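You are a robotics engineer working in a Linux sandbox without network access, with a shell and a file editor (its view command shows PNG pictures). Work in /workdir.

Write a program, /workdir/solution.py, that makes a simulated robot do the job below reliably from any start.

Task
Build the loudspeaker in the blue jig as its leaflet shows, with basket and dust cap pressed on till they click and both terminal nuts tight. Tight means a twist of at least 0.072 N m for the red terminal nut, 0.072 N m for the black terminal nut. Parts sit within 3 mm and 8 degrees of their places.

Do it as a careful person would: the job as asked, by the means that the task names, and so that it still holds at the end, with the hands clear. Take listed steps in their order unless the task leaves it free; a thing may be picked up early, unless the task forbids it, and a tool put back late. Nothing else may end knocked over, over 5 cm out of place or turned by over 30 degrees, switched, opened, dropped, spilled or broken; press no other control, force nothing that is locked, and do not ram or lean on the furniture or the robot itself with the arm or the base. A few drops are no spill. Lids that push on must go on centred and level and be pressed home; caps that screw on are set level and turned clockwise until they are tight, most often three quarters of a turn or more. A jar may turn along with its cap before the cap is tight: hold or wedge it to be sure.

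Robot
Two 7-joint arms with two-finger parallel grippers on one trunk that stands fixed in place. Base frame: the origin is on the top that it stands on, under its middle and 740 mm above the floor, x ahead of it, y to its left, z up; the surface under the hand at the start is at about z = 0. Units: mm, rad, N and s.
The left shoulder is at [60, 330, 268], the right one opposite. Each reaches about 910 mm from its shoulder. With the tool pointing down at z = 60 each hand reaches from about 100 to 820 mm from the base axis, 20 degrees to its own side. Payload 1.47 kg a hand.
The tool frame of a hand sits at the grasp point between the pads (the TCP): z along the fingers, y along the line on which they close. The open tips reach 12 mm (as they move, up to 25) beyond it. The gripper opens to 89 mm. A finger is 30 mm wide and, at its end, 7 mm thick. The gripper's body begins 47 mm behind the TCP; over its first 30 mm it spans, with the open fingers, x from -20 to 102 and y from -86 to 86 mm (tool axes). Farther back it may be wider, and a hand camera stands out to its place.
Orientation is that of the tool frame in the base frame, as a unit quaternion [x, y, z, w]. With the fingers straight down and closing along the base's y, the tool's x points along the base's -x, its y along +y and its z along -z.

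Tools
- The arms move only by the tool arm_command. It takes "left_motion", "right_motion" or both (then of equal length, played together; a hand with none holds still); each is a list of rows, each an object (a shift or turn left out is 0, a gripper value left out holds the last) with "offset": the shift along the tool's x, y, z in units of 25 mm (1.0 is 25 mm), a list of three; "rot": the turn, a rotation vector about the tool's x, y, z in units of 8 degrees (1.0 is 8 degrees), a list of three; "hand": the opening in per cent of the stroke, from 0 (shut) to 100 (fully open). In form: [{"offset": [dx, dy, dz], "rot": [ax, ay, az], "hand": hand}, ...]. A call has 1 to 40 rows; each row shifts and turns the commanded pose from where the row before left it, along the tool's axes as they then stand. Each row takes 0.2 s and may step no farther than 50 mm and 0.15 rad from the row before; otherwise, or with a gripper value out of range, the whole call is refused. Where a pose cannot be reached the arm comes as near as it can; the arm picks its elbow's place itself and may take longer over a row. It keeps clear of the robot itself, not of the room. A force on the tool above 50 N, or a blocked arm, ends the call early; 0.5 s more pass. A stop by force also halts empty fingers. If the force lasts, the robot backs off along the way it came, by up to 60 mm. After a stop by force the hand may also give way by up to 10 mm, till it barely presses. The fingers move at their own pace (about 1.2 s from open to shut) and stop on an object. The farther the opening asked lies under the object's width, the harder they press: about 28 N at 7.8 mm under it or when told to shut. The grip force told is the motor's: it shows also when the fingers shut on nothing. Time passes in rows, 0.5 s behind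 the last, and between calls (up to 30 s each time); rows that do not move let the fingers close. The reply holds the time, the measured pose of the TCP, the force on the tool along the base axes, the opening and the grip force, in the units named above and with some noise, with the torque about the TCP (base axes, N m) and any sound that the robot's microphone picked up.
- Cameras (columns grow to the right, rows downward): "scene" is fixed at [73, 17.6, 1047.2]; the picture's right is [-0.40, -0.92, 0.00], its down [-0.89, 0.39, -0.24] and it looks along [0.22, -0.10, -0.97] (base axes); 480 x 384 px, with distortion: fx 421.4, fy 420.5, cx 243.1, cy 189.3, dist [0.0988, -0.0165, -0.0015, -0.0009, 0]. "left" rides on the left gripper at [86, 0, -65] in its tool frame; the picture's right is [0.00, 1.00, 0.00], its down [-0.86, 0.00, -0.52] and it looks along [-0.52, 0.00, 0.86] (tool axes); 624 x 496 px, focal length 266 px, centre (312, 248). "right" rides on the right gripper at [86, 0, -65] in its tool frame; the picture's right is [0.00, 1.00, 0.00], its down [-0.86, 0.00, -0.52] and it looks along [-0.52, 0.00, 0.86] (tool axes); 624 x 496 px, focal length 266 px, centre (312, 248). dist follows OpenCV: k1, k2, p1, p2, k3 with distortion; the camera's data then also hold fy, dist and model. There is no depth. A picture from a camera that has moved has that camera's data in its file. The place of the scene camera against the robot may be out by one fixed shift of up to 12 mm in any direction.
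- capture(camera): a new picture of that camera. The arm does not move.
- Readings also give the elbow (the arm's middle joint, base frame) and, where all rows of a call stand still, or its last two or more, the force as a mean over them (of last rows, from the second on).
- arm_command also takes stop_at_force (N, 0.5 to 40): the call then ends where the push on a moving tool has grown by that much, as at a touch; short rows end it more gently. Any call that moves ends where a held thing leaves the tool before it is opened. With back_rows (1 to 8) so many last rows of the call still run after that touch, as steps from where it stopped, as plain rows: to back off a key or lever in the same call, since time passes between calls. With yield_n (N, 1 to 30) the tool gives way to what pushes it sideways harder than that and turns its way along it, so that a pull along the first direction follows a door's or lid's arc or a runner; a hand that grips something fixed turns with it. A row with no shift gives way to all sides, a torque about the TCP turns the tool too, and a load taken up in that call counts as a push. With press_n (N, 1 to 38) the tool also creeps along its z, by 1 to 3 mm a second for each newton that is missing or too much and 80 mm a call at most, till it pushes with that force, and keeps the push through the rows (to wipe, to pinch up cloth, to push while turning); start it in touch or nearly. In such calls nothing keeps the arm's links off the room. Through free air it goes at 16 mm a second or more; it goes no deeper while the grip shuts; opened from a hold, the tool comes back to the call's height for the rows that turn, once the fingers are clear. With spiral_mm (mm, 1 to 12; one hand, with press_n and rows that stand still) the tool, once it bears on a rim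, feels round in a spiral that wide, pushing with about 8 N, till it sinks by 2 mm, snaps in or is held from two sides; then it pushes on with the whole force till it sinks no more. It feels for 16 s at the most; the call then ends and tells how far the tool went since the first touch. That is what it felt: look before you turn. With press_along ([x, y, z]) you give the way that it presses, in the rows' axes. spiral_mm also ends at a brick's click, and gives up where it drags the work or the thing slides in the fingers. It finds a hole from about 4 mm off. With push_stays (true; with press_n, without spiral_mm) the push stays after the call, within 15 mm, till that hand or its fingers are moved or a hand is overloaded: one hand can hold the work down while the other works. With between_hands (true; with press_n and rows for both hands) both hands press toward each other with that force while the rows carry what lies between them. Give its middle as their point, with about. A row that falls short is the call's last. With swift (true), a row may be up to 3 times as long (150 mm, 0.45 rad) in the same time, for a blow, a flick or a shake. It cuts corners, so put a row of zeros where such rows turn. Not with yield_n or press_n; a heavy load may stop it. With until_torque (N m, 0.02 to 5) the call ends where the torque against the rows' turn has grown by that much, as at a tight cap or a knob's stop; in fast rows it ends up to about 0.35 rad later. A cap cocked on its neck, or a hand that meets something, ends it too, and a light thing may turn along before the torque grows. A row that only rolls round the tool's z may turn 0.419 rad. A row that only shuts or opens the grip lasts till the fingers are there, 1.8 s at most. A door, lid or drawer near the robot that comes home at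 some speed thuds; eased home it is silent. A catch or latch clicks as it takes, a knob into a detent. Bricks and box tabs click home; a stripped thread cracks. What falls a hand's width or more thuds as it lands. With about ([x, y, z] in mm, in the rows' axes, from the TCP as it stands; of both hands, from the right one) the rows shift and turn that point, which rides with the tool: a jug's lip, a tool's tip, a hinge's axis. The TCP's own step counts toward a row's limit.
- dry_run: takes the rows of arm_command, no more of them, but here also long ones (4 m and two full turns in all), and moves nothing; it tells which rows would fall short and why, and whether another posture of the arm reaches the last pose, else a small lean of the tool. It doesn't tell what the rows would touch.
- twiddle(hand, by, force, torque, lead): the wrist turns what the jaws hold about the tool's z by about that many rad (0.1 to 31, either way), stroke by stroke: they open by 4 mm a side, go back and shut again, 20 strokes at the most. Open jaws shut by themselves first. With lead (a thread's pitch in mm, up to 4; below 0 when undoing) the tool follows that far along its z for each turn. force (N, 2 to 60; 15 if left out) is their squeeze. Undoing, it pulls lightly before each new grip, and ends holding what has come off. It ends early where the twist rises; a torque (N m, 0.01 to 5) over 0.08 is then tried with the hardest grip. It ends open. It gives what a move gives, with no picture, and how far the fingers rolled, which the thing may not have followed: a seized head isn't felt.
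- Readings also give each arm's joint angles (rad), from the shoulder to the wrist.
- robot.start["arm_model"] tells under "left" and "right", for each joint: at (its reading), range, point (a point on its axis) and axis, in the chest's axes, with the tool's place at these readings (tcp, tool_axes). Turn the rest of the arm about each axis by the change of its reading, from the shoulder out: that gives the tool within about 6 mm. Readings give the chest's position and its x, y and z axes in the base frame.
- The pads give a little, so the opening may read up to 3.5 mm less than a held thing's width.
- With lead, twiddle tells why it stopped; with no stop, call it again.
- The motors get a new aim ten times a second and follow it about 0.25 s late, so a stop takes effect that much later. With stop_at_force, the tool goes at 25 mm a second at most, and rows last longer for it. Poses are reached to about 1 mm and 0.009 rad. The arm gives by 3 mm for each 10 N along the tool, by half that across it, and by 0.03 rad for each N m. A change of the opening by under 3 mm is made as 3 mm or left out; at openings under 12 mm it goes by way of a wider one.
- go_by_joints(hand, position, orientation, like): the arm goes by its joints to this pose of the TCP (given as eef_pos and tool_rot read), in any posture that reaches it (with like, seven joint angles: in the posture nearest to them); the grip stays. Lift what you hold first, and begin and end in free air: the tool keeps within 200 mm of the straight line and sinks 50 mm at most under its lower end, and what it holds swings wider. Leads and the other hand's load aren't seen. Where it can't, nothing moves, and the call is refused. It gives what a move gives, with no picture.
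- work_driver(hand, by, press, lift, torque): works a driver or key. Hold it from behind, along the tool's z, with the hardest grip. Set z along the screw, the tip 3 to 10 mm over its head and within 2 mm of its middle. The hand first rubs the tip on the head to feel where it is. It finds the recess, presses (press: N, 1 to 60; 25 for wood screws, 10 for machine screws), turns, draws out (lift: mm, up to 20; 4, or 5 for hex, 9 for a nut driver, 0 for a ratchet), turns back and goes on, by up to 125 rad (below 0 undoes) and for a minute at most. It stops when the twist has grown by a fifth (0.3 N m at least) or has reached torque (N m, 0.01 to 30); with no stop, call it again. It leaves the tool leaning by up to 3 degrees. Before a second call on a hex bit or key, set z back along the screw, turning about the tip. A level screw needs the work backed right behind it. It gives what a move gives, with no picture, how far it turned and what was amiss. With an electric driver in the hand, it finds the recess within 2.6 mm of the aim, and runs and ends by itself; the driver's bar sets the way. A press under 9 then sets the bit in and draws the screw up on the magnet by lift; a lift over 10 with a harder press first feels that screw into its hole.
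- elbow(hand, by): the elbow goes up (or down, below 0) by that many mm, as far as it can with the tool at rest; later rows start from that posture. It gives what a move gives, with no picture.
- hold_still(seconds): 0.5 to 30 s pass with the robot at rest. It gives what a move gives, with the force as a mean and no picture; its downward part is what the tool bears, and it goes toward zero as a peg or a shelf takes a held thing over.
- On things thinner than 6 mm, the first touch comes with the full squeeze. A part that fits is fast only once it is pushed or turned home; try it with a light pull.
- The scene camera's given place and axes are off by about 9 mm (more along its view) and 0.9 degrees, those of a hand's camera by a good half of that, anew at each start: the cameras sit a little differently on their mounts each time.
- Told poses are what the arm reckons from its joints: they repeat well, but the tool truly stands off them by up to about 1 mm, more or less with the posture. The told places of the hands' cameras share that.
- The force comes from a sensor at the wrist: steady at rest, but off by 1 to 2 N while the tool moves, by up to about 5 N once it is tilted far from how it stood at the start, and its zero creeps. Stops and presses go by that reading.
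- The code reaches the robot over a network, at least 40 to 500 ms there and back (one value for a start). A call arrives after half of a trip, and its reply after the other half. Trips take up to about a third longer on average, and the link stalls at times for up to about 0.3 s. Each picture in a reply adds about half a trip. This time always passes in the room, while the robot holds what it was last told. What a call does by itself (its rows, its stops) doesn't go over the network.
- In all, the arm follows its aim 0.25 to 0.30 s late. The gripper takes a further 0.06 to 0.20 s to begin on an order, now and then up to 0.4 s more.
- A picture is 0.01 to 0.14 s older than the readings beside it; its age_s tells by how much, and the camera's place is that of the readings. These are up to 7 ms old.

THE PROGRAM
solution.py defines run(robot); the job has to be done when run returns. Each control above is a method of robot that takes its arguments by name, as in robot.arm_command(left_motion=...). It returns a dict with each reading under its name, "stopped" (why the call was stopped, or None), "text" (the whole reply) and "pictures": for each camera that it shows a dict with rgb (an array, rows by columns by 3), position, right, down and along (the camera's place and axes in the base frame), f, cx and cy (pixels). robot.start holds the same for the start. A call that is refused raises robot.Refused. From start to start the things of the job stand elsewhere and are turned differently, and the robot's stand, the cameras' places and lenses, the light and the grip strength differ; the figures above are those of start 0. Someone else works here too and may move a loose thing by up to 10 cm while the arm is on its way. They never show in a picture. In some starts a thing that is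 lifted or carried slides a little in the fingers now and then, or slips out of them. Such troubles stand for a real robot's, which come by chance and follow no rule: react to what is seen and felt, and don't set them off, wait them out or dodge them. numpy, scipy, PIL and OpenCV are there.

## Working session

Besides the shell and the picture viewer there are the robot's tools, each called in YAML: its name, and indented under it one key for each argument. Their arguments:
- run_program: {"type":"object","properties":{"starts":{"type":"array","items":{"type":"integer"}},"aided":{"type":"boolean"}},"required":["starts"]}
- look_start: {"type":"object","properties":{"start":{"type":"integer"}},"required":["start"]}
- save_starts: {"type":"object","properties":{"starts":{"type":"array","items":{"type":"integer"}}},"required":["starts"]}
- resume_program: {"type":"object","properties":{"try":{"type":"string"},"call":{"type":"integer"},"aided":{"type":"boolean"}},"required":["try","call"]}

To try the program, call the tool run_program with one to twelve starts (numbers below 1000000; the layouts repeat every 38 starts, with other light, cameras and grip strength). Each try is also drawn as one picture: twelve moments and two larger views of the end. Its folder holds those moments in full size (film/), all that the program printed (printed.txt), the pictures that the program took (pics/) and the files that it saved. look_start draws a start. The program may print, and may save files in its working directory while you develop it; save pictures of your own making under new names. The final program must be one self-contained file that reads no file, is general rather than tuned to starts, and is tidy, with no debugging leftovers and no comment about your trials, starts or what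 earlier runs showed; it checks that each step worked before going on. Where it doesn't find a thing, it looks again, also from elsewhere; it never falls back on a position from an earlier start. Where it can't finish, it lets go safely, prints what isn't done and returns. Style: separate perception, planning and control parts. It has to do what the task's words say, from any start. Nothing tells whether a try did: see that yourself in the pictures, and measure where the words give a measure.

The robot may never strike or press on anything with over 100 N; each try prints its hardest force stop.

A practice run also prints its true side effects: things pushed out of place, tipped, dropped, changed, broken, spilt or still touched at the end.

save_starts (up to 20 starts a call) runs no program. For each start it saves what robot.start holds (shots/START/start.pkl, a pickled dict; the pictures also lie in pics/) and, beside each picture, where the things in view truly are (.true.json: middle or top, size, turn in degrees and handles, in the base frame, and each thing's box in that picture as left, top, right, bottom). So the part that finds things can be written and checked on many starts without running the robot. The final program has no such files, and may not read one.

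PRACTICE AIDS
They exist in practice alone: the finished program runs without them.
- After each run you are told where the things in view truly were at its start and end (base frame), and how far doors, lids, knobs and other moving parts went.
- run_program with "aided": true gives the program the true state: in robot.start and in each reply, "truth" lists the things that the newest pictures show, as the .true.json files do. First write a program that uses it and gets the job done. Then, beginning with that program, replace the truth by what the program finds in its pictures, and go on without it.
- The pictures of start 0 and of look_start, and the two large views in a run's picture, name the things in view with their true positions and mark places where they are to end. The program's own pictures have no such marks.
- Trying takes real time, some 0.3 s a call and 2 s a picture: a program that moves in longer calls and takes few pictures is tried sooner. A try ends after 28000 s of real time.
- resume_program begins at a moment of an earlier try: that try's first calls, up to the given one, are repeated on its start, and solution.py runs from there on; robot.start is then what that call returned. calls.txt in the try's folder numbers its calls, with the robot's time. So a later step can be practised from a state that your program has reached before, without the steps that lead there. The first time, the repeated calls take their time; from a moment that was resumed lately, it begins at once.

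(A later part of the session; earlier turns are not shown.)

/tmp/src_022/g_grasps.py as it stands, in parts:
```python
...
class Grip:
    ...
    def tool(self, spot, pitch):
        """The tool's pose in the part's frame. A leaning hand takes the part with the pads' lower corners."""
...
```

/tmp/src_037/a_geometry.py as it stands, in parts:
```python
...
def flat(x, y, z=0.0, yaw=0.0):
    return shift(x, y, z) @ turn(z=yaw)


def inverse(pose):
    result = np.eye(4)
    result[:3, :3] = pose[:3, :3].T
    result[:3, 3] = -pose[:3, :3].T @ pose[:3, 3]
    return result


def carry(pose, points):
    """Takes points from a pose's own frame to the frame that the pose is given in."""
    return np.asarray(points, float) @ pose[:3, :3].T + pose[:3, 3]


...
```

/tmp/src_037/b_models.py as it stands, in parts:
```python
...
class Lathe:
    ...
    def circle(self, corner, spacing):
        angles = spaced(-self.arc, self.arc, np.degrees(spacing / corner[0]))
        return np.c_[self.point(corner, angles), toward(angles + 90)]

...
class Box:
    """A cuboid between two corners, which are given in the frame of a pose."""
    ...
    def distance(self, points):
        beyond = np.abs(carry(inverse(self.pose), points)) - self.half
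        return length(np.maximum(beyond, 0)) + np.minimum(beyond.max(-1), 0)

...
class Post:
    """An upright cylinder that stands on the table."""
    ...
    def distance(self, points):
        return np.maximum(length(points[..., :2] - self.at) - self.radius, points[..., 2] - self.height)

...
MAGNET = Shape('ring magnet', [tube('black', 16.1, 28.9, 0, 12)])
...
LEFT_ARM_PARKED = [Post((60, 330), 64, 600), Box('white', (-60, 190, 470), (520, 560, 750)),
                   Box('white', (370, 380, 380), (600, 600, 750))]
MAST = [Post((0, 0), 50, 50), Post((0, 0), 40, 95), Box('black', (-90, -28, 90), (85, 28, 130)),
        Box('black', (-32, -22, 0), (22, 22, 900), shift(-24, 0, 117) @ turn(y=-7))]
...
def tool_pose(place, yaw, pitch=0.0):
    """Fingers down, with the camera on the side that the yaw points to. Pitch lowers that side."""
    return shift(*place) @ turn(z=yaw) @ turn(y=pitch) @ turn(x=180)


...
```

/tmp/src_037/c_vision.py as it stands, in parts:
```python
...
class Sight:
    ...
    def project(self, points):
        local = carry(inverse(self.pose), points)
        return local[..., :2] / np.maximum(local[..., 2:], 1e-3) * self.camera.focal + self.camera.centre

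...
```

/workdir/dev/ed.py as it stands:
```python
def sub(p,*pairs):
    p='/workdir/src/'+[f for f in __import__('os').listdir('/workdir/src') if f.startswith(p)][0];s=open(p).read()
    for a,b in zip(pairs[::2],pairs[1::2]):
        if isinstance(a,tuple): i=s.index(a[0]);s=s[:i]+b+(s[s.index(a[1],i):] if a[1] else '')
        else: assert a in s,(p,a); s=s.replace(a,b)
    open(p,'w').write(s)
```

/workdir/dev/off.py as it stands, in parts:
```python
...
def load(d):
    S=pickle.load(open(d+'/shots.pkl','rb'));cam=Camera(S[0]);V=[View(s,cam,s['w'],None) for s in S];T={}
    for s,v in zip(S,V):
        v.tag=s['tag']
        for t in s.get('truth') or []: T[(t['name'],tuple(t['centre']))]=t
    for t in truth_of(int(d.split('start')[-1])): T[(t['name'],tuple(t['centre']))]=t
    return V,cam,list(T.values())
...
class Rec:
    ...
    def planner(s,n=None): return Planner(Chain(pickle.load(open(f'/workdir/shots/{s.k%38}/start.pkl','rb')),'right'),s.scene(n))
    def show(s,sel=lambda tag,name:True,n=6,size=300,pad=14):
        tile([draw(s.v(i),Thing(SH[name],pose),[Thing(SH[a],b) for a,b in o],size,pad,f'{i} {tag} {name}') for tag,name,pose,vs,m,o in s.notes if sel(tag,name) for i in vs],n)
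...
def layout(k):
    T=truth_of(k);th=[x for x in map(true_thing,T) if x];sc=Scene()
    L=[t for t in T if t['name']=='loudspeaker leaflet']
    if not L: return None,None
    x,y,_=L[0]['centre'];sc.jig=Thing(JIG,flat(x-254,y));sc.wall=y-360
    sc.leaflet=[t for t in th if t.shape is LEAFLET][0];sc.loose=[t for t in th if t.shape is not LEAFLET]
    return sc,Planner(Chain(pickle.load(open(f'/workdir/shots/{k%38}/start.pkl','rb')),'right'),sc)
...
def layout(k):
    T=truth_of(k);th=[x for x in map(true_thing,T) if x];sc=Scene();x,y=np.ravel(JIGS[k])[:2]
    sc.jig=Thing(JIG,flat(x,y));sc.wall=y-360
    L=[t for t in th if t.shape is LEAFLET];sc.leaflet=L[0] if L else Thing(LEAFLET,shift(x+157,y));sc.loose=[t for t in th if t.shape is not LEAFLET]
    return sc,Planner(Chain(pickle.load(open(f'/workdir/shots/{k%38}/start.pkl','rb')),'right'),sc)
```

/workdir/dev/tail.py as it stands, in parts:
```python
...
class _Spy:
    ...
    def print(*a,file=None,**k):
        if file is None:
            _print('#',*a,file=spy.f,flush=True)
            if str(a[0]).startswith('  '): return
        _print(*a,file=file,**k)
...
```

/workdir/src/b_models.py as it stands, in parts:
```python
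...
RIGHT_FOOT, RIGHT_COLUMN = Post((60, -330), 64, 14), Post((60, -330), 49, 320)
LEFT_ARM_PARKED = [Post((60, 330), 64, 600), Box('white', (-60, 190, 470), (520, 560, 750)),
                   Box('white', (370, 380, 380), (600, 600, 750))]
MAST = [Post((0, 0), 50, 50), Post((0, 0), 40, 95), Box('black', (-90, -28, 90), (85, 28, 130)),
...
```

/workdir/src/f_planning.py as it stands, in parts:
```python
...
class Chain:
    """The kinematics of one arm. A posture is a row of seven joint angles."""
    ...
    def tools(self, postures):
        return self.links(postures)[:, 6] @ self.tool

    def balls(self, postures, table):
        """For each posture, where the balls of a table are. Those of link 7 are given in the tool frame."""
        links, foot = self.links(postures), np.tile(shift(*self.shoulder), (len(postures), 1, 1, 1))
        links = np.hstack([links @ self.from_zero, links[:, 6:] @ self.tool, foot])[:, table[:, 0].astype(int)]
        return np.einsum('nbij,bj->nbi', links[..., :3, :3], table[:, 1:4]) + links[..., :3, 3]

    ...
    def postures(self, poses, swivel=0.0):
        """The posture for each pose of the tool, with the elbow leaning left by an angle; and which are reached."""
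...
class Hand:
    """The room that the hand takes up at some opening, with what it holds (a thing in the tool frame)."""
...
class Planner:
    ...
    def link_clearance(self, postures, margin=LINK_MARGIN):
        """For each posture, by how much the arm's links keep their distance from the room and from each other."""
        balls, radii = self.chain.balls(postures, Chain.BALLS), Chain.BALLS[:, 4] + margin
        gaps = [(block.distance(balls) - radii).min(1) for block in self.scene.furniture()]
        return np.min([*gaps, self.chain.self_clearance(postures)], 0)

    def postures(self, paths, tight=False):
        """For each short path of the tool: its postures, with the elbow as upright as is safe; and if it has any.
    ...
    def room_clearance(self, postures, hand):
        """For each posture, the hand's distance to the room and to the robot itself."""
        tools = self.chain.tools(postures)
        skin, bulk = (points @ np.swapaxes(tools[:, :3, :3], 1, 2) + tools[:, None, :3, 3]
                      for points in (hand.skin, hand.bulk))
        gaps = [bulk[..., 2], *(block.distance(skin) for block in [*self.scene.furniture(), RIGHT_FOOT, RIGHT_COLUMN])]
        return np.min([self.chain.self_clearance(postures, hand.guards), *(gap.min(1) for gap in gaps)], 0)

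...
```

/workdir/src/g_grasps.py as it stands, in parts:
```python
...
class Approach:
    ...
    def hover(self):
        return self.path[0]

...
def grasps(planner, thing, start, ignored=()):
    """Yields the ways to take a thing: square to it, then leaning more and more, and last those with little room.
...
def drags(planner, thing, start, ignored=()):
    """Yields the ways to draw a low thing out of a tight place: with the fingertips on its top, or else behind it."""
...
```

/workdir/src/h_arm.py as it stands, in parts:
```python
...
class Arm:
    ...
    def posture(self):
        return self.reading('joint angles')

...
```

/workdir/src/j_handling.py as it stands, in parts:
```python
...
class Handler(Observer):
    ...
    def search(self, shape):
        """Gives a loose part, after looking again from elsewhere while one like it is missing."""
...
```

```bash
cd /workdir; cat > /tmp/ref.py <<'E'
exec(open('/workdir/dev/off.py').read())
sc,pl=layout(24);ch=pl.chain
A=[];R=[]
for f in sorted(glob.glob('/workdir/runs/0[234]*/log.txt')):
    for l in open(f):
        m=re.search(r"go_by_joints \{'hand': 'right'.*'like': (\[.*?\])",l)
        if m: (R if l.startswith('REF') else A).append((f.split('/')[-2],eval(m[1])))
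QA=np.array([q for _,q in A]);QR=np.unique(np.array([q for r,q in R if r=='042_start100']),axis=0)
print(len(QA),len(QR),{r for r,_ in R})
def d(Q,blocks):
    B=ch.balls(Q,Chain.BALLS);return np.min([b.distance(B)-Chain.BALLS[:,4] for b in blocks],0)
for name,bl in (('mast',MAST),('axis',[Post((0,0),0,2000)]),('left',LEFT_ARM_PARKED)):
    print(name,'acc',d(QA,bl).min(0).round()[6:]);print(name,'ref',d(QR,bl).min(0).round()[6:],d(QR,bl).max(0).round()[6:])
P=ch.tools(QA)[:,:3,3];o=np.argsort(-QA[:,0])[:6];print(np.c_[P[o].round(),QA[o]])
s=(P[:,1]>90);o=np.flatnonzero(s)[np.argsort(P[s,0])[:8]];print(np.c_[P[o].round(),QA[o]])
print(np.c_[ch.tools(QR)[:,:3,3].round(),QR][::6]);print(ch.balls(QR[:1],Chain.BALLS).round()[0,6:].T)
E
python /tmp/ref.py; cat src/i_*.py | sed -n 1,126p
```

```text
12934 52 {'022_start0', '028_start78', '038_start100', '042_start111', '031_start84', '027_start10', '025_start42', '026_start19', '026_start10', '027_start48', '028_start39', '025_start50', '034_start93', '038_start92', '042_start100', '042_start107', '042_start92', '022_start2'}
mast acc [11. 13. 45. 30.  2. 10. 19. 37. 11. 14. 33.]
mast ref [139. 190. 184. 146.  66.  55. 101.  96.  47.  79.  92.] [220. 272. 264. 225. 149. 125. 161. 158. 110. 143. 148.]
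axis acc [  1.  12.  48.  23. -10.   8.  21.  23. -15. -18.  -4.]
axis ref [140. 174. 158. 112.  30.  16.  69.  72.  26.  78.  96.] [207. 251. 236. 191. 110.  86. 135. 143.  98. 144. 155.]
left acc [200. 190. 157.  92.  54.  37.  28.  28.  23.   7.  26.]
left ref [323. 323. 282. 220. 170. 131.  86.  64.  63.  11.  44.] [393. 396. 355. 291. 239. 194. 167. 151. 145.  89. 102.]
[[ -43.   -294.    435.      2.99   -0.61    0.      2.     -0.09    2.41   -0.95]
 [ -65.   -275.   1127.      2.73   -0.3     0.      0.6     0.      0.6     2.71]
 [-368.    -55.    345.      2.73   -0.14   -0.      1.99   -0.48    1.04    2.71]
 [ -76.   -117.     99.      2.73   -0.06   -0.      2.68   -0.73    1.26    2.71]
 [-392.    -99.    796.      2.73   -0.22   -0.      1.29   -0.24    0.82    2.71]
 [ 255.   -179.     95.      2.7     1.1    -1.59    2.59    0.53    1.27    1.69]]
[[ 82.   102.   188.     1.52  -0.07   0.     2.24  -0.     0.98  -1.89]
 [ 82.   105.   187.     1.52  -0.06   0.     2.23  -0.     0.98  -0.84]
 [ 82.   105.   192.     1.52  -0.07  -0.     2.23  -0.     0.98  -0.84]
 [ 82.   107.   299.     1.52  -0.14  -0.     1.99   0.     1.29  -0.83]
 [ 86.    92.   299.     1.51  -0.19  -0.     2.04   0.     1.29  -1.89]
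 [ 86.    92.   299.     1.51  -0.19  -0.     2.04   0.     1.29  -2.94]
 [ 86.   101.   304.     1.51  -0.17  -0.     2.01  -0.     1.29  -1.89]
 [ 86.   104.   187.     1.51  -0.06  -0.     2.23  -0.     0.98  -0.84]]
[[ 82.   165.   143.     0.5    0.39   1.11   2.05  -0.43   0.96  -2.87]
 [ 90.   158.   133.     1.51   0.18   0.     2.11   0.     0.85  -1.1 ]
 [ 90.   167.    93.     1.51   0.28   0.     2.1    0.     0.77  -2.16]
 [ 80.   164.   141.     1.53   0.19   0.     2.07   0.     0.89  -2.66]
 [ 80.   162.   132.     1.53   0.19   0.     2.1    0.     0.85  -2.66]
 [ 80.   166.   111.     1.53   0.24   0.     2.1    0.     0.8   -0.82]
 [ 75.   159.   165.     1.54   0.14   0.     2.06   0.     0.95  -2.13]
 [ 76.   179.    97.     1.54   0.3    0.     2.06   0.     0.78   2.59]
 [ 71.   177.    99.     1.55   0.29   0.     2.07   0.     0.78   2.07]]
[[ 140.  218.  230.  217.  153.  128.  164.  150.  101.   81.   81.]
 [-226. -224. -167. -105.  -61.   -6.   54.  105.   93.  166.  166.]
 [ 535.  508.  492.  486.  500.  463.  428.  391.  391.  386.  326.]]
# ======================================================================================
# Control: looking
# ======================================================================================


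class Observer:
    """Takes the right hand's camera about, to keep the scene up to date.

    `views` are the pictures since anything was last moved, and `lost` is a thing that is no longer where it was.
    """

    def __init__(self, robot):
        self.robot, self.scene = robot, Scene()
        self.arm = Arm(robot, 'right', self.scene)
        self.planner, self.camera = self.arm.planner, self.arm.camera
        self.views, self.lost = [], None

    def look(self):
        self.views.append(self.arm.look())
        return self.views[-1]

    def look_from(self, poses, count=None):
        """Takes a picture from each pose that the arm gets to, or from the first few."""
        views = []
        for pose in poses:
            try:
                self.arm.travel(pose)
            except Trouble:
                continue
            views.append(self.look())
            if len(views) == count:
                break
        return views

    def survey(self, area, count):
        self.arm.set_opening(FULL_OPENING)
        return self.look_from(survey_poses(self.planner, self.camera, area, self.views, count, self.arm.posture))

    def look_at(self, thing, eyes=()):
        poses = viewpoints(self.planner, self.camera, thing, self.arm.hand, eyes, self.arm.posture)
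        return self.look_from(itertools.islice(poses, 6), 1)

    def park_left_arm(self):
        left, parked = Arm(self.robot, 'left', self.scene), tool_pose((470, 480, 400), 20)
        left.swing(parked, left.planner.chain.postures(parked[None])[0][0])

    def explore(self):
        """Finds the wall, the jig, the leaflet and the parts."""
        scene = self.scene
        self.views.append(self.arm.view_in(self.robot.start))
        scene.wall = find_wall(self.views, scene) + 15
        self.find_jig()
        scene.leaflet = find_leaflet(scene.jig, self.views)
        self.survey(scene.area(), 9)
        scene.wall -= 150
        scene.wall = find_wall(self.views, scene) + 2
        scene.leaflet = find_leaflet(scene.jig, self.views)
        scene.discover(self.views, scene.area())
        upright = [thing for thing in scene.things() if thing.shape not in (CONE, CONE_STAND, GASKET)]
        calibrate(self.camera, upright, self.views, (3, 2, 1.5))
        if scene.missing():
            self.survey(scene.area(), 6)
            scene.discover(self.views, scene.area())

    def find_jig(self):
        """Finds the jig, and looks at it from all round to learn where the camera sits on the hand."""
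        scene = self.scene
        area = np.array([[100, scene.wall + 150], [560, scene.wall + 600]])
        for _ in range(5):
            self.survey(area, 2)
            scene.jig = jig = find_jig(self.views, scene, area)
            if jig:
                outward = heading(jig.place[:2] - RIGHT_COLUMN.at)
                sides = (-130, 115), (-60, 140), (10, 115), (80, 140), (150, 115)
                views = self.look_from(tool_pose(carry(jig.pose, (-24, 0, height)), outward + yaw)
                                       for yaw, height in sides)
                align_with_readings(self.camera, self.views)
                scene.jig = calibrate_on_jig(self.camera, jig, views, self.views)
            if scene.jig:
                return
        raise Trouble('the jig was not found')

    def lose(self, thing):
        """Notes that a thing has gone from its place."""
        if thing in self.scene.loose:
            self.scene.loose.remove(thing)
        self.scene.disturbed.add(thing.shape)
        self.views, self.lost = [], thing

    def take_stock(self, area, stray=None):
        """Brings the scene up to date in an area. A stray shape is sought in any pose."""
        self.scene.forget_moved(self.views)
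        self.scene.discover(self.views, area)
        if stray in self.scene.missing() and self.views:
            middle = np.r_[area.mean(0), 0]
            views = sorted(self.views, key=lambda view: length(view.eye - middle))[:int(np.ptp(area[:, 0]) / 38)]
            self.scene.discover_stray(stray, views, area, open_seats(self.scene, stray))

    def find_lost(self):
        """Looks round the place where a thing was lost."""
        scene, thing, self.lost = self.scene, self.lost, None
        area = scene.area(thing.middle, 150)
        self.survey(area, 2)
        self.take_stock(area)
        if thing.shape in scene.missing():
            self.survey(area, 2)
            for _ in range(3):
                self.look_at(Thing(MAGNET, shift(*thing.middle[:2], 40)), [view.eye for view in self.views[4:]])
            self.take_stock(area, thing.shape)

    def locate(self, thing, views):
        """Measures a loose thing in some close views, and checks that all round it is as it was."""
        scene, others = self.scene, self.scene.around(thing)
        fitted, match = scene.measure(thing, views)
        print('  locate', thing.shape, step_between(thing.pose, fitted.pose).round(1), fitted.place.round(1), round(match, 2))  # DEV
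        NOTE('locate', fitted, views, others)  # DEV
        if match > (FAINT_MATCH if thing.shape is GASKET else GOOD_MATCH):
            thing.pose = fitted.pose
        elif best_views(thing, views, scene, others, 1):
            self.lose(thing)
            raise Trouble(f'the {thing.shape} is not where it was')
        for other in scene.forget_moved(views[-1:], thing):
            self.lose(other)
            raise Trouble(f'the {other.shape} is not where it was')
```

```bash
cd /workdir; cat > /tmp/l.py <<'E'
exec(open('/workdir/dev/off.py').read())
st=pickle.load(open('/workdir/shots/24/start.pkl','rb'));L=Chain(st,'left');Rr=Chain(st,'right')
q=L.postures(tool_pose((470,480,400),20)[None])[0];print(q,L.tools(q)[0,:3,3],Rr.tools(q)[0,:3,3])
B=Rr.balls(q,Chain.BALLS)[0]*[1,-1,1];print(np.c_[B,Chain.BALLS[:,4]].round())
r=Rec('042_start100');ims=[]
sc=[]
for i in range(min(45,len(r.shots))):
    v=r.v(i);uv=v.project(B[:3]);d=carry(inverse(v.tool@v.camera.mount),B[:3])[:,2]
    sc.append(((uv>0)&(uv<[624,496])).all(1).sum()*(d>0).all())
print(sc)
p=st['pictures']['scene'];im=cv2.imread('/workdir/runs/042_start100/film/'+sorted(os.listdir('/workdir/runs/042_start100/film'))[4]);print(im.shape)
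z=im.shape[1]/480
for b,rad in zip(B,Chain.BALLS[:,4]):
    d=b-p['position'];c=np.array([d@p['right'],d@p['down'],d@p['along']]);cv2.circle(im,tuple((z*(c[:2]/c[2]*p['f']+[p['cx'],p['cy']])).astype(int)),int(z*rad/c[2]*p['f']),(0,0,255),1)
cv2.imwrite('/workdir/v/a.jpg',im)
E
python /tmp/l.py
```

```text
[[-0.35 -0.11 -0.    1.67 -0.    1.58 -0.  ]] [470. 480. 400.] [ 470.07 -480.1   400.12]
[[ 60. 330. 268.  55.]
 [ 86. 260. 268.  58.]
 [ 82. 253. 323.  52.]
 [ 70. 265. 382.  52.]
 [ 45. 319. 427.  55.]
 [ 45. 325. 498.  52.]
 [ 83. 322. 565.  60.]
 [ 55. 401. 566.  62.]
 [ 97. 434. 593.  48.]
 [152. 444. 624.  50.]
 [212. 396. 645.  55.]
 [281. 411. 645.  48.]
 [320. 479. 646.  48.]
 [381. 501. 647.  52.]
 [399. 454. 647.  52.]
 [470. 480. 642.  54.]
 [470. 480. 582.  44.]]
[np.int64(0), np.int64(0), np.int64(0), np.int64(0), np.int64(0), np.int64(0), np.int64(0), np.int64(0), np.int64(0), np.int64(0), np.int64(0), np.int64(0), np.int64(0), np.int64(0), np.int64(0), np.int64(0), np.int64(0), np.int64(0), np.int64(0), np.int64(0), np.int64(0), np.int64(0), np.int64(0), np.int64(0), np.int64(0), np.int64(0), np.int64(0), np.int64(0), np.int64(0), np.int64(0), np.int64(0), np.int64(0), np.int64(0)]
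(400, 640, 3)
```

View /workdir/v/a.jpg

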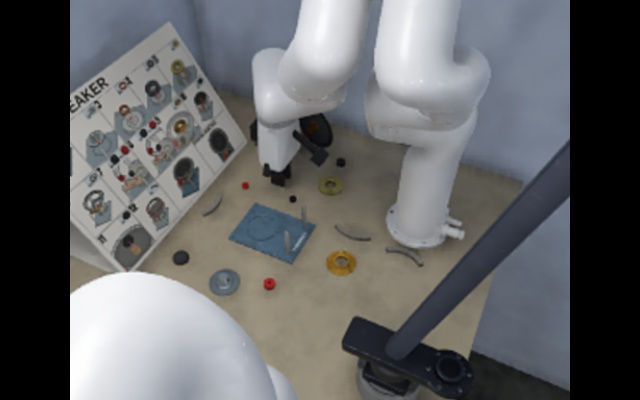

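```bash
cd /workdir; python - <<'E'
exec(open('/workdir/dev/ed.py').read())
sub('b_',"""LEFT_ARM_PARKED = [Post((60, 330), 64, 600), Box('white', (-60, 190, 470), (520, 560, 750)),
                   Box('white', (370, 380, 380), (600, 600, 750))]""","""LEFT_ARM_PARKED = [Post((60, 330), 80, 600), Box('white', (25, 185, 200), (145, 330, 470)),
                   Box('white', (-60, 230, 470), (520, 560, 750)), Box('white', (370, 380, 380), (600, 600, 750))]""")
E
cat > /tmp/ref2.py <<'E'
exec(open('/tmp/ref.py').read().split("def d(")[0])
def gap(Q):
    h=Hand(70.8);return np.minimum(pl.link_clearance(Q),pl.room_clearance(Q,h))
print('refused',np.sort(gap(QR)).round())
P=ch.tools(QA)[:,:3,3];s=(P[:,1]>80)&(P[:,0]<220);print('accepted',np.sort(gap(QA[s])).round()[:25])
r=Rec('042_start100');pl=r.planner(134);sc=pl.scene;q=r.states[134]['q']
for xy in ((79,166),(100,220),(140,260),(40,130),(170,290)):
    m=[t for t in sc.loose if t.shape is MAGNET][0];m.pose=flat(*xy);t0=time.time()
    G=list(itertools.islice(grasps(pl,m,q),3));print(xy,[(g.lean,g.easy,g.hover[:3,3].round().tolist(),g.posture.round(1).tolist()) for g in G],len(list(itertools.islice(drags(pl,m,q),3))),round(time.time()-t0))
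E
python /tmp/ref2.py; cat src/g_*.py
```

```text
12934 52 {'026_start19', '042_start111', '042_start100', '034_start93', '031_start84', '038_start92', '026_start10', '022_start2', '025_start50', '027_start48', '028_start78', '022_start0', '038_start100', '042_start92', '025_start42', '027_start10', '028_start39', '042_start107'}
refused [-58. -58. -58. -57. -55. -55. -54. -54. -51. -50. -50. -50. -49. -48. -48. -48. -45. -45. -45. -45. -45. -45. -45. -45. -45. -45. -45. -45. -45. -45. -45. -45. -45.
 -44. -44. -43. -43. -42. -42. -42. -41. -41. -40. -40. -40. -40. -37. -36. -36. -35. -24. -17.]
accepted [-25. -12. -12. -12. -12.  -9.  -9.  -9.  -9.  -9.  -9.  -6.  -6.  -6.  -6.  -6.  -6.  -5.  -4.  -3.  -3.  -2.  -1.  -0.  -0.]
(79, 166) [(16, np.True_, [86.0, 139.0, 113.0], [1.5, 0.0, -0.0, 2.5, 0.2, 0.4, 2.6]), (16, np.True_, [79.0, 138.0, 113.0], [0.1, 0.4, 1.4, 2.4, -0.7, 0.5, -2.7]), (16, np.True_, [72.0, 139.0, 113.0], [1.6, 0.0, -0.0, 2.5, -0.2, 0.4, -2.7])] 3 6
(100, 220) [(34, False, [116.0, 160.0, 114.0], [1.5, 0.1, -0.0, 2.4, 1.3, 0.2, 1.6]), (34, False, [115.0, 165.0, 114.0], [1.5, 0.1, -0.0, 2.4, 1.3, 0.2, 1.6]), (34, False, [131.0, 167.0, 114.0], [1.4, 0.1, -0.0, 2.4, 1.2, 0.4, 1.4])] 3 7
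(140, 260) [(25, np.True_, [181.0, 237.0, 114.0], [0.6, 0.6, 0.7, 1.9, 0.1, 0.8, 1.7]), (34, False, [184.0, 216.0, 114.0], [0.4, 0.5, 0.8, 2.1, 0.4, 0.5, 1.6]), (34, False, [189.0, 211.0, 114.0], [0.4, 0.5, 0.9, 2.1, 0.4, 0.5, 1.6])] 3 7
(40, 130) [(8, np.True_, [49.0, 121.0, 111.0], [0.2, 0.4, 1.4, 2.4, -0.4, 0.7, 2.6]), (8, np.True_, [23.0, 120.0, 111.0], [0.4, 0.4, 1.3, 2.3, -0.7, 0.8, -1.5]), (8, np.True_, [49.0, 121.0, 111.0], [0.2, 0.4, 1.4, 2.4, -0.4, 0.7, -0.5])] 3 6
(170, 290) [(16, np.True_, [204.0, 281.0, 113.0], [0.9, 0.7, 0.5, 1.5, -0.1, 1.0, 1.6]), (16, np.True_, [200.0, 272.0, 113.0], [0.8, 0.7, 0.6, 1.6, -0.1, 0.9, 1.8]), (16, np.True_, [197.0, 283.0, 113.0], [0.9, 0.7, 0.5, 1.5, -0.1, 1.0, 1.6])] 3 6
# ======================================================================================
# Planning: the steps of the leaflet, grasps and places
# ======================================================================================

ALL_ROUND = [turn(z=yaw) for yaw in range(0, 360, 15)]
EITHER_WAY = [turn(z=90), turn(z=-90)]
PITCHES = (-62, 42)
ROOM_MARGIN, TIGHT_MARGIN = 4.0, -0.5


@dataclass
class Grip:
    """How a part is held: across its width, along the y of one of some spots.

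    The fingertips stand at a height on it; if they have to, as high as `highest` or as low as `lowest`.
    """
    width: float
    height: float
    highest: float
    lowest: float = 1.0
    spots: list = field(default_factory=lambda: ALL_ROUND)
    offset: float = 0.0

    def holds(self, thing, lean, offsets):
        """Yields tool poses that lean against a thing's faces, and how far within the pads' edges it then lies."""
        ground = thing.lowest + 1
        for spot in self.spots:
            quarter = min((0, 90, 180, -90), key=lambda pitch: (thing.pose @ spot @ tool_pose(UP, 0, pitch))[2, 2])
            quarter = quarter if tilt_of(thing.pose @ spot) > 55 else 0
            level = min(self.highest, thing.shape.height / 2) if quarter else self.highest
            for pitch, offset in itertools.product({lean, -lean}, offsets):
                pad = spot @ tool_pose(level * UP, 0, quarter + pitch) @ shift(offset if pitch < 0 else -offset)
                corners = carry(pad, grid((-15, 15), (-self.width / 2 - 10, self.width / 2 + 10), [0]))
                down = -(thing.pose @ pad)[2, 2]
                depths = [(carry(thing.pose, corners)[:, 2].min() - ground) / max(down, 0.1), 7]
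                if not quarter:
                    depths.append((corners[:, 2].min() - (self.lowest if lean else self.height)) / -pad[2, 2])
                if min(depths) > -0.01 and down > 0.5:
                    yield thing.pose @ pad @ shift(z=min(depths) - tip_reach(self.width)), min(*depths, 15 - abs(offset))


GASKET_ENDS = [along_arc(32 * side) @ shift(-0.2, 8.2 * side) for side in (1, -1)]
GASKET_SPOTS = [spot @ way for spot in (shift(-1.1), *GASKET_ENDS) for way in EITHER_WAY]
COIL_SPOTS = [spot @ shift(z=24) @ turn(x=180) for spot in ALL_ROUND]
RIM_SPOTS = [turn(z=side) @ shift(54.8) @ way for side in (90, -90, 0) for way in EITHER_WAY]

# A part is fitted with its first grip. Any other only serves to get it out of a tight place.
GRIPS = {
    POLE_PLATE: [Grip(18, 10, 16, 9.5)],
    COPPER_RING: [Grip(26, 1, 3.4)],
    MAGNET: [Grip(58, 2.5, 8.5)],
    TOP_PLATE: [Grip(54, 2.8, 4.6)],
    BASKET: [Grip(18.5, 30, 35, 30, RIM_SPOTS)],
    **{shape: [Grip(15, 1.5, 5.7, offset=5)] for shape in COLLARS.values()},
    **{shape: [Grip(20.5, 6.5, 9.4)] for shape in NUTS.values()},
    SPIDER: [Grip(28, 3, 5.5, 3)],
    CONE: [Grip(22, 37, 40, 36), Grip(22, 12, 16, 3, COIL_SPOTS)],
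    DUST_CAP: [Grip(30, 2, 4)],
    GASKET: [Grip(10.5, 3.7, 6.4, spots=GASKET_SPOTS), Grip(77.8, 2, 6.4, spots=[shift(-9.5), flat(-9.5, 0, 0, 180)])],
}

# For the parts that click: the opening at which the fingertips bear on them, and the height at which they do.
PRESS_SPOTS = {BASKET: (33.0, 12.0), DUST_CAP: (0.0, 14.0)}


@dataclass(eq=False)
class Step:
    """A part goes to a seat in the frame of its base.

    Above the seat by `mouth`, it meets what guides it; above it by `proud`, it is let go or has to be driven home.
    """
    shape: Shape
    base: Shape
    seat: np.ndarray
    mouth: float
    proud: float = 0.0

    @property
    def rest(self):
        """How far above its seat the part stays when it is let go."""
        return 0.0 if self.shape in COLLARS.values() else self.proud

    @property
    def central(self):
        return not self.seat[:2, 3].any()


STEPS = [
    Step(POLE_PLATE, JIG, shift(z=6), 3),
    Step(COPPER_RING, POLE_PLATE, shift(z=8), 14),
    Step(MAGNET, POLE_PLATE, shift(z=5), 9),
    Step(TOP_PLATE, MAGNET, shift(z=10), 3),
    Step(BASKET, TOP_PLATE, shift(z=7.2), 13, 1.4),
    *(Step(COLLARS[paint], BASKET, shift(*STUDS[paint], 38.7), 19, 9) for paint in ('black', 'red')),
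    *(Step(NUTS[paint], BASKET, shift(*STUDS[paint], 46.7), 11, 4.4) for paint in ('red', 'black')),
    Step(SPIDER, BASKET, shift(z=12.2), 3),
    Step(CONE, SPIDER, shift(z=-17.2), 24),
    Step(DUST_CAP, CONE, shift(z=37.3), 6, 1.0),
    *(Step(GASKET, BASKET, turn(z=side) @ shift(GASKET_RADIUS, 0, 40.2), 5) for side in (180, 90, 0, 270)),
]
BASKET_STEP = next(step for step in STEPS if step.shape is BASKET)


def seat_of(scene, step):
    base = next(thing for thing in scene.things() if thing.shape is step.base)
    yaw = heading(base.place - carry(scene.jig.pose, (-77, 0, 0))) if base.shape.round else yaw_of(base.pose)
    if step.shape is GASKET:
        yaw += wrap(yaw_of(scene.jig.pose) - yaw) / 2
    return flat(*base.place, yaw) @ step.seat


def open_seats(scene, shape):
    """The poses in which a part would rest if it fell into its place now."""
    steps = itertools.takewhile(lambda step: step.shape is shape, [step for step in STEPS if step not in scene.built])
    return [shift(z=step.rest) @ seat_of(scene, step) for step in steps]


def sits(thing, seat):
    """Whether a thing is on a seat. The basket may take the parts under it along, as far as their play allows."""
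    play = 3.8 if thing.shape is BASKET else 2.3
    twist = 0 if thing.shape.round else abs(wrap(yaw_of(thing.pose) - yaw_of(seat)))
    return (apart(shift(*thing.middle), seat) < play and twist < 4 and tilt_of(thing.pose) < 7
            and -2.5 < thing.place[2] - seat[2, 3] < 1.5 and thing.highest - thing.shape.height - seat[2, 3] < 2.4)


@dataclass
class Approach:
    """A path that leads straight in, from a pose in free air to the pose where the fingers do their work."""
    path: tuple
    posture: np.ndarray
    opening: float
    merit: float
    width: float = 0.0
    square: bool = False
    easy: bool = False

    @property
    def hover(self):
        return self.path[0]

    @property
    def pose(self):
        return self.path[1]


def hover_over(pose, hand, along, least):
    """The pose from which the hand comes straight in along some line, clear of whatever lies on the table."""
    return shift(*along * max(least, (SAFE_HEIGHT - hand.lowest(pose)) / max(along[2], 0.8))) @ pose


def along_path(path):
    """Poses of the tool on its way in, and beyond it if the path goes on."""
    hover, pose, *beyond = path
    return [shift(*share * (hover - pose)[:3, 3]) @ pose for share in (0, 0.12, 0.3, 0.5, 0.75)] + beyond


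def approaches(planner, paths, openings, start, ignored=(), least=2.0, merits=itertools.repeat(0), tight=False):
    """Those of some paths that are clear at one of some openings, the best first.

    The hand keeps at least `least` from the things on the table, and a margin from the room unless the place is tight.
    """
    found, hands = [], [Hand(opening) for opening in openings]
    for path, postures, reached, merit in zip(paths, *planner.postures(paths, tight), merits) if paths else ():
        for hand in hands if reached else ():
            room = planner.room_clearance(postures, hand).min() - (TIGHT_MARGIN if tight else ROOM_MARGIN)
            gap = min(room, planner.thing_clearance(along_path(path), hand, ignored) - least) if room > 0 else room
            if gap > 0:
                merit += (4 * np.log(min(gap, 18) + 1) + hand.opening / 2 - 4 * planner.chain.cramped(postures).any()
                          - length((postures[0] - start) * JOINT_COSTS))
                found.append(Approach(path, postures[0], hand.opening, merit))
                break
    return sorted(found, key=lambda approach: -approach.merit)


def pitch_for(hold):
    """The pitch of the hand at which a part that sits so in the fingers is upright."""
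    return heading(-hold[[2, 0], 2])


def grasps(planner, thing, start, ignored=()):
    """Yields the ways to take a thing: square to it, then leaning more and more, and last those with little room.

    A thing that lies upside down on the table is taken with a strong lean, so that the hand can turn it over.
    """
    grips, tilt, on_table = GRIPS[thing.shape], tilt_of(thing.pose), thing.lowest < 4
    tiers = [(0, [grips[0].offset]), (0, (9, -9)), *((lean, (12, 8, 2, -5)) for lean in (8, 16, 25, 34, 42, 50))]
    tiers = [(*tier, False) for tier in (tiers[::-1] if tilt > 130 and on_table else tiers)]
    tiers += [(lean, (14, 11, 6, 0, -6, -11), True) for lean in (12, 20, 29, 38, 46, 56)]
    for (lean, offsets, tight), grip in itertools.product(tiers, grips):
        hand, paths, merits = Hand(grip.width), [], []
        for pose, within in [hold for hold in grip.holds(thing, lean, offsets) if not hand.cuts(hold[0], thing)]:
            hold = inverse(pose) @ thing.pose
            paths.append((hover_over(pose, hand, -pose[:3, 2], 40), pose))
            merits.append(2 * min(within, 4) - max(hold[0, 3], -3 * hold[0, 3]) / 6
                          - abs(pitch_for(hold) - np.clip(pitch_for(hold), *PITCHES)) / 3)
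        openings = min(grip.width + 13, FULL_OPENING), grip.width + (5 if tight else 7)
        for grasp in approaches(planner, paths, openings, start, [thing, *ignored], 2.0 * on_table, merits, tight):
            grasp.width, grasp.square = grip.width, grip is grips[0] and not lean and tilt <= 55
            grasp.easy = grip is grips[0] and lean < 30 and not tight and abs(grasp.posture[0]) < 1.9
            grasp.lean = lean  # DEV
            if Hand(grasp.opening).cuts(grasp.pose, thing):
                grasp.opening = openings[-1]
            yield grasp


def blockers(planner, ways, movable):
    """The fewest of some movable things that have to go before one of some ways is clear."""
    def in_the_way(way):
        tools, hand, things = along_path(way.path), Hand(way.opening), planner.scene.things()
        return [other for other in movable if planner.thing_clearance(tools, hand, set(things) - {other}) < 2.5]

    return min(map(in_the_way, itertools.islice(ways, 12)), key=len, default=[])


def pulls(scene, thing):
    """Shifts that take a thing out of a tight place, the best first."""
    skin = thing.skin()[::9]
    taken = cKDTree(np.vstack([other.skin() for other in scene.things() if other is not thing]))

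    def freedom(pull):
        swept = skin + np.linspace(pull / 5, pull, 9)[:, None]
        gaps = [block.distance(skin + pull + height * UP).min() for block in scene.furniture() for height in (0, 70)]
        gaps += [RIGHT_COLUMN.distance(skin + pull).mean() - 80, length(thing.place + pull - scene.jig.place) - 40,
                 2 * ((skin + pull)[:, 0].min() - scene.TABLE_BACK) - 80]
        barred = min(block.distance(swept).min() for block in [*scene.furniture(), RIGHT_FOOT]) < -2
        return min(*gaps, 70) - length(pull) / 8 - 35 * (taken.query(swept)[0].min() < 4) - 200 * barred

    shifts = [reach * toward(side) for reach, side in [(0, 0.0), *grid((30, 55, 85, 125), range(0, 360, 20))]]
    return list(itertools.takewhile(np.any, sorted(shifts, key=freedom, reverse=True)))


def on_edge(side, lean, spin):
    """A pose of the shut hand that leans to some side, with the lowest edge of its fingertips on the origin."""
    pose = turn(z=side) @ turn(y=lean) @ tool_pose((0, 0, 0), spin)
    tips = carry(pose, grid((-15, 15), (-7, 7), [tip_reach(0)]))
    return shift(*-tips[np.argsort(tips[:, 2])[:2]].mean(0)) @ pose


def perches(thing):
    """Yields poses that put the ends of the pads on top of a thing, each with how well it will lead it."""
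    top = thing.skin()[thing.skin()[:, 2] > thing.highest - 0.6]
    along = [(thing.pose @ along_arc(angle))[:3, 3] for angle in (0, 18, -18, 32, -32)]
    for side, lean, spin in grid(range(0, 360, 10), range(12, 63, 10), (0, 180)):
        across = [thing.middle + reach * toward(side) for reach in (-3, 3)]
        for rank, spot in enumerate(along if thing.shape is GASKET else across):
            point = top[length((top - spot)[:, :2]).argmin()]
            yield shift(*point) @ on_edge(side, lean, spin), -rank - abs(lean - 35) / 8


def hooks(thing, pull):
    """Yields poses that put the fingertips just behind a thing, each with how well it will lead it."""
    skin, fingers, ahead = thing.skin()[::3], finger_boxes(0)[:4], unit(pull)
    middle = np.r_[skin.mean(0)[:2], max(thing.highest - 3.5, thing.lowest + 4.5)]
    skews, side = ((0, 15, -15, 180), 12) if thing.shape.round else (range(-90, 91, 30), 25)
    backs = np.arange(0, thing.shape.radius + 20)[:, None] * ahead
    for lean, skew, spin, aside in grid((20, 34, 47), skews, range(0, 360, 90), (0, side, -side)):
        pose = shift(*middle + aside * np.cross(UP, ahead)) @ on_edge(heading(pull) + skew, lean, spin)
        gaps = np.min([box.distance(carry(inverse(pose), skin + backs[:, None])) for box in fingers], 0)
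        if gaps.min() < 0 < gaps[-1].min() - 2:
            clear = np.flatnonzero(gaps.min(1) < 2)[-1] + 1
            glancing = thing.shape.round * abs(wrap(heading(middle - skin[gaps[clear].argmin()]) - heading(pull)))
            yield shift(*-backs[clear]) @ pose, -abs(skew) / 20 - abs(aside) / 8 - lean / 8 - glancing / 3


def drags(planner, thing, start, ignored=()):
    """Yields the ways to draw a low thing out of a tight place: with the fingertips on its top, or else behind it."""
    def ways(contacts, *shifts):
        ends = [(hover_over(pose, hand, -pose[:3, 2], 40), pose) for pose, _ in contacts]
        paths = [(hover, pose, *(shift(*part) @ pose for part in shifts), *(shift(*last) @ hover for last in shifts[-1:]))
                 for hover, pose in ends]
        return approaches(planner, paths, [0], start, [thing, *ignored], 1.0, [merit for _, merit in contacts], True)

    hand, shifts = Hand(0), [] if thing.shape in TALL else pulls(planner.scene, thing)
    on_top = [(way.pose, way.merit) for way in ways(list(perches(thing)) if shifts else [])[:60]]
    for behind, pull in itertools.product((False, True), shifts):
        yield from ways(list(hooks(thing, pull)) if behind else on_top, *np.linspace(pull / 4, pull, 4))


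def placings(planner, load, seats, start, least=0.3):
    """The ways to bring a held part to one of some seats."""
    hand, poses = Hand(load.width, load), [seat @ inverse(load.pose) for seat in seats]
    paths = [(hover_over(pose, hand, UP, 35), pose) for pose in poses]
    return approaches(planner, paths, (load.width + 7, load.width + 4), start, least=least)


def settings_down(planner, load, spots, start):
    """Yields the ways to set a held part down on one of some spots, as nearly upright as the hand can turn it."""
    needed, stances = pitch_for(load.pose), [np.eye(4)]
    for pitch in np.sign(needed) * np.arange(min(abs(needed) - 5, 62), 25, -10):
        tool = tool_pose((0, 0, 0), 0, pitch)
        tool[:3, 3] = np.r_[-carry(tool, load.middle)[:2], 0.5 - Hand(load.width, load).lowest(tool)]
        stances.append(tool @ load.pose)
    for stance, spot in itertools.product(stances[int(abs(needed) > 62):], spots):
        yield from placings(planner, load, [shift(*spot) @ spin @ stance for spin in ALL_ROUND], start, 4)


def reaches_down(planner, tips, yaws, opening, start, ignored=(), least=2.0):
    """The ways to bring the empty hand's fingertips straight down to a point, at one of some yaws."""
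    hand, poses = Hand(opening), [tool_pose(tips + tip_reach(opening) * UP, yaw) for yaw in yaws]
    paths = [(hover_over(pose, hand, UP, 20), pose) for pose in poses]
    return approaches(planner, paths, [opening], start, ignored, least)


def free_spots(scene, shape, near, shunned=()):
    """Places on the table where a part may lie within easy reach and away from some others, the best first."""
    low, high = scene.area()
    spots = grid(np.arange(low[0] + 80, high[0], 12), np.arange(low[1] + 90, high[1] - 40 - shape.radius, 12), [3])
    reach = length(spots[:, :2] - RIGHT_COLUMN.at)
    spots = spots[(reach > 265) & (reach < 620)]
    taken = cKDTree(np.vstack([thing.skin()[::5, :2] for thing in scene.things()]))
    gaps = [taken.query(spots[:, :2])[0], length(spots - scene.jig.place) - 85]
    gaps += [block.distance(spots) - 25 for block in scene.furniture()]
    shunned = [*shunned, *(thing.middle for thing in scene.loose if thing.shape in TALL)]
    gaps += [length((spots - place)[:, :2]) - 90 for place in shunned]
    gaps = np.min(gaps, 0) - shape.radius
    merits = np.minimum(gaps, 40 if shape in TALL else 25) - length(spots - near) / 40
    chosen = []
    for spot in spots[np.argsort(-merits)][gaps[np.argsort(-merits)] > 3]:
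        if all(length(spot - other) > 40 for other in chosen):
            chosen.append(spot)
            yield spot * [1, 1, 0]
```

```bash
cd /workdir; ./pr 042_start98 | sed -n '/--- spider/,$p' | cut -c1-130 | head -62
```

```text
--- spider 1119.6 644
locate spider [-0.1 -0.5 0] [249.3 -290.1 -0.3] 0.97
down spider lean 8 28 28.4 False [-0.7 0.3 0.5 0.1 0 0]
grip [0.1 -0.1 0] 0.89
load 28.4 [0.6 -0.1 -0.8 -0.2 -0.3 0] 0.2
aside [257 -142 30.] 0 [0 0.3 -0.9 0.1 0 0]
either way [0 -0.57 0.98] [180 -0.05 0.56]
locate spider [1.2 -0.6 -0.6] [259.2 -143.1 -0.6] 0.98
down spider lean 0 28 28.4 True [-0.1 0.3 0.2 -0.1 0.1 0.2]
grip [-0.6 -0.2 0] 0.93
load 28.4 [-0.6 0 0] 0.5
seat [0.2 -0.1 -1.2 -0.1 0 0] [-0.6 -0.3 -0.1] False
basket [0.3 -1.1 28.3 -0.1 -0.1 -1.1] 0.75
built spider [1.8 0.1 1.4 2.2 1.9 0] 0.79 True
--- cone 1190.6 690
locate cone [-0.4 0.4 -0.1 0.4 -0.4 0] [367 -425.3 -0.3] 1.0
down cone lean 0 22 22.0 True [-0.1 0.1 0.6 0.3 0 0.1]
grip [0 0.1 0] 0.94
load 22.0 [0 0 0 0 0 0.] 0.1
seat [0.1 -0.1 24.3 0 -0.2 0.1] [-0.6 -0.2 0.4] True
seat [0.3 -0.4 24.1 0 -0.2 0.1] [-0.3 -0.4 0] True
spiral [-2.6 0.7 -0.4 0.3 0.2 0.1] [-0.5 0.1 0.4]
basket [-0.5 -1.1 28.4 0 -0.3 -1.3] 0.88
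built cone [-2.5 0.1 0.1 -0.2 0.1 0] 0.99 False
basket [-0.5 -1.2 28.5 -0.1 -0.2 -1.2] 0.85
built cone [-2.5 0.1 0.2 -0.2 0.2 0] 0.99 False
basket [-0.5 -1.1 28.4 -0.1 -0.3 -1.2] 0.87
built cone [-2.4 0.1 0.1 -0.3 0 0] 0.98 False
Trouble: the cone does not sit right.
found cone [386 -236 24.] 0 0.96
--- cone 1275.1 749
locate cone [0 0.1 -0.1 0.3 0.1 0] [386 -235.8 23.5] 0.97
down cone lean 0 22 21.6 True [-0.5 -0.2 0 -0.2 0 -0.1]
grip [-0.5 -0.1 0] 0.89
load 21.6 [-0.5 0 0] 0.4
seat [0.1 0 24.8 0 0 0.3] [-0.2 -0.3 0] True
seat [0.6 0.2 24.7 0 0 0.3] [-0.1 -0.5 0.1] True
spiral [-3.5 1 0 0 -0.2 -0.1] [-0.7 -0.3 0.8]
basket [-0.7 0.2 28.3 0.1 -0.2 -0.5] 0.86
built cone [-2.7 1.4 0.2 0.2 0.1 0] 0.99 False
basket [-0.9 0 28.4 -0.2 -0.3 -0.4] 0.9
built cone [-2.8 1.2 0.1] 0.99 False
basket [-0.9 0.1 28.2 0 -0.2 -0.4] 0.9
built cone [-2.8 1.2 0.1 0 0.1 0] 0.97 False
Trouble: the cone does not sit right.
found cone [386 -235 23.] 0 0.98
--- cone 1363.6 808
locate cone [-0.5 0.4 0.4 0.3 0.5 0] [385.3 -234.6 23.7] 0.98
down cone lean 0 22 22.0 True [-0.2 -0.4 0.4 0.1 0 -0.1]
grip [-0.2 -0.3 0] 0.9
load 22.0 [-0.1 -0.2 0] 0.2
seat [0.4 0.2 24.9 0.1 -0.1 0] [-0.5 -0.4 0.1] True
seat [0 -0.2 24.7 0.1 -0.1 0.1] [-0.5 -0.3 0.3] True
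spiral [-3 1.8 -0.5 0.3 -0.1 0.1] [-0.4 -0.6 0.3]
basket [0.2 0.8 28.3 -0.2 0 0.2] 0.91
built cone [-1.8 2.2 0.6 0.2 -0.6 0] 0.98 False
basket [0.5 1 28.4 0 -0.3 0.2] 0.91
built cone [-2 2 0.1 0 -0.5 0] 0.97 False
basket [0.4 1 28.3 0.1 -0.2 0.3] 0.9
built cone [-2 2 0.2 0.1 -0.4 0] 0.94 False
Trouble: the cone does not sit right.
found cone [387 -234 24.] 1 0.97
```

```bash
cd /workdir; cat > /tmp/a.py <<'E'
exec(open('/workdir/dev/off.py').read())
r=Rec('042_start98');r.notes=[n for n in r.notes if n[0]=='built' and n[1]=='cone'];r.notes=[r.notes[2],r.notes[5]];r.show(n=4,size=330)
E
python /tmp/a.py
```

```text
(no output)
```

View /workdir/v/a.jpg

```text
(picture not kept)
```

```bash
cd /workdir; for d in runs/034_* runs/038_* runs/042_*; do r=$(basename $d); echo -n "$r: "; grep '^#' $d/log.txt | sed -n '/--- spider/,/--- dust cap/p' | grep -E 'built (spider|cone)|spiral' | head -3 | sed -E 's/^# +//; s/ +/ /g; s/\[ /[/g; s/-0\. /0 /g; s/([0-9])\. /\1 /g; s/built //; s/True//; s/(spiral \[[^ ]* [^ ]* [^ ]*).*/\1]/; s/(cone \[[^ ]* [^ ]* [^ ]*) .*/\1]/' | tr '\n' ' '; echo; done
```

```text
034_start100: spider [-0.7 -0.3 -1.4 -1.6 -0.3 0 ] 0.91  
034_start101: spider [1.2 1.4 1.4 -0.4 1.1 0 ] 0.85  spiral [-1.7 -1 -0.8] cone [-1.5 -0.6 -0.1] 
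034_start83: spider [0.1 0.3 -1.2 -1.8 0.3 0 ] 0.77  cone [0.3 -0.2 0.1] 
034_start92: spider [1.3 0.2 0.9 0.8 1.8 0 ] 0.7  spiral [-1.8 -1.3 -0.7] cone [-2.1 -0.7 0.1] 
034_start93: spider [0.1 -0.4 -1.4 -0.9 -0.3 0 ] 0.91  cone [-0.3 0.1 0] 
034_start94: spider [-0.3 -0.6 -1.3 -1.4 -1.2 0 ] 0.88  cone [0.8 0.4 0.1] 
034_start96: spider [-1 -0.2 -1.5 0.7 0.2 0 ] 0.82  cone [0.5 0.9 -0.7] 
034_start97: spider [0.2 0.8 -0.7 -2.7 -0.5 0 ] 0.77  cone [0.2 -0.3 0.3] 
034_start98: 
034_start99: spider [-0.5 0 -1.1 -1.5 -1.1 0 ] 0.84  cone [0.3 0.6 0.3] 
038_start100: spider [-0.6 1.3 0.2 -1 -1 0 ] 0.83  spiral [1 2.4 -1.2] cone [1.2 0.5 -0.1] 
038_start102: spider [0.6 -0.8 -0.7 0.2 0.3 0 ] 0.93  cone [-0.5 0.4 0] 
038_start103: 
038_start104: 
038_start105: spider [-0.2 -0.5 -1.1 -0.8 -0.5 0 ] 0.87  cone [0.2 0.6 0.2] 
038_start106: spider [0.8 1.7 1.1 -1.5 -0.3 0 ] 0.83  spiral [-0.8 -0.6 -0.6] cone [-0.8 -0.9 0] 
038_start107: 
038_start83: spider [-0.4 1.3 -1.3 -0.9 -1.6 0 ] 0.83  cone [0.4 -0.4 -1.2] 
038_start92: spider [0.4 1 0.3 1.1 0.9 0 ] 0.58  spiral [-5.8 1.9 -1.5] cone [-2.4 0.5 -0.1] 
038_start98: 
042_start100: 
042_start104: 
042_start107: spider [-0.2 -0.1 -0.4 0 -0.8 0 ] 0.9  cone [0.3 0.2 1] 
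042_start108: spider [1.1 0.4 0.4 2.4 1.3 0 ] 0.78  spiral [-4.5 1.4 -1] cone [-1.8 0.4 -0.2] 
042_start109: spider [0.2 0 -0.3 -0.2 -0.1 0 ] 0.92  cone [-0.1 0.7 0] 
042_start110: spider [1 1.7 0.9 -0.6 2.4 0 ] 0.79  spiral [2.3 -2.5 5.6] spiral [-1.5 0.1 -0.8] 
042_start111: spider [0.9 1.6 1.2 -0.2 2.7 0 ] 0.74  spiral [-1.3 -0.7 -1] cone [-0.9 -0.6 -0.4] 
042_start112: spider [-0.6 1.5 0.6 -0.7 1.3 0 ] 0.8  spiral [0.8 -1.2 -0.2] cone [1.4 -0.5 -0.2] 
042_start113: spider [1.6 0.1 1.3 0.9 0.5 0 ] 0.82  spiral [-0.8 0.3 -1.1] cone [-1.5 0.2 -0.1] 
042_start92: spider [-0.1 1 -0.4 -1.7 -0.6 0 ] 0.78  cone [0.3 -0.8 0.2] 
042_start98: spider [1.8 0.1 1.4 2.2 1.9 0 ] 0.79  spiral [-2.6 0.7 -0.4] cone [-2.5 0.1 0.1] 
```

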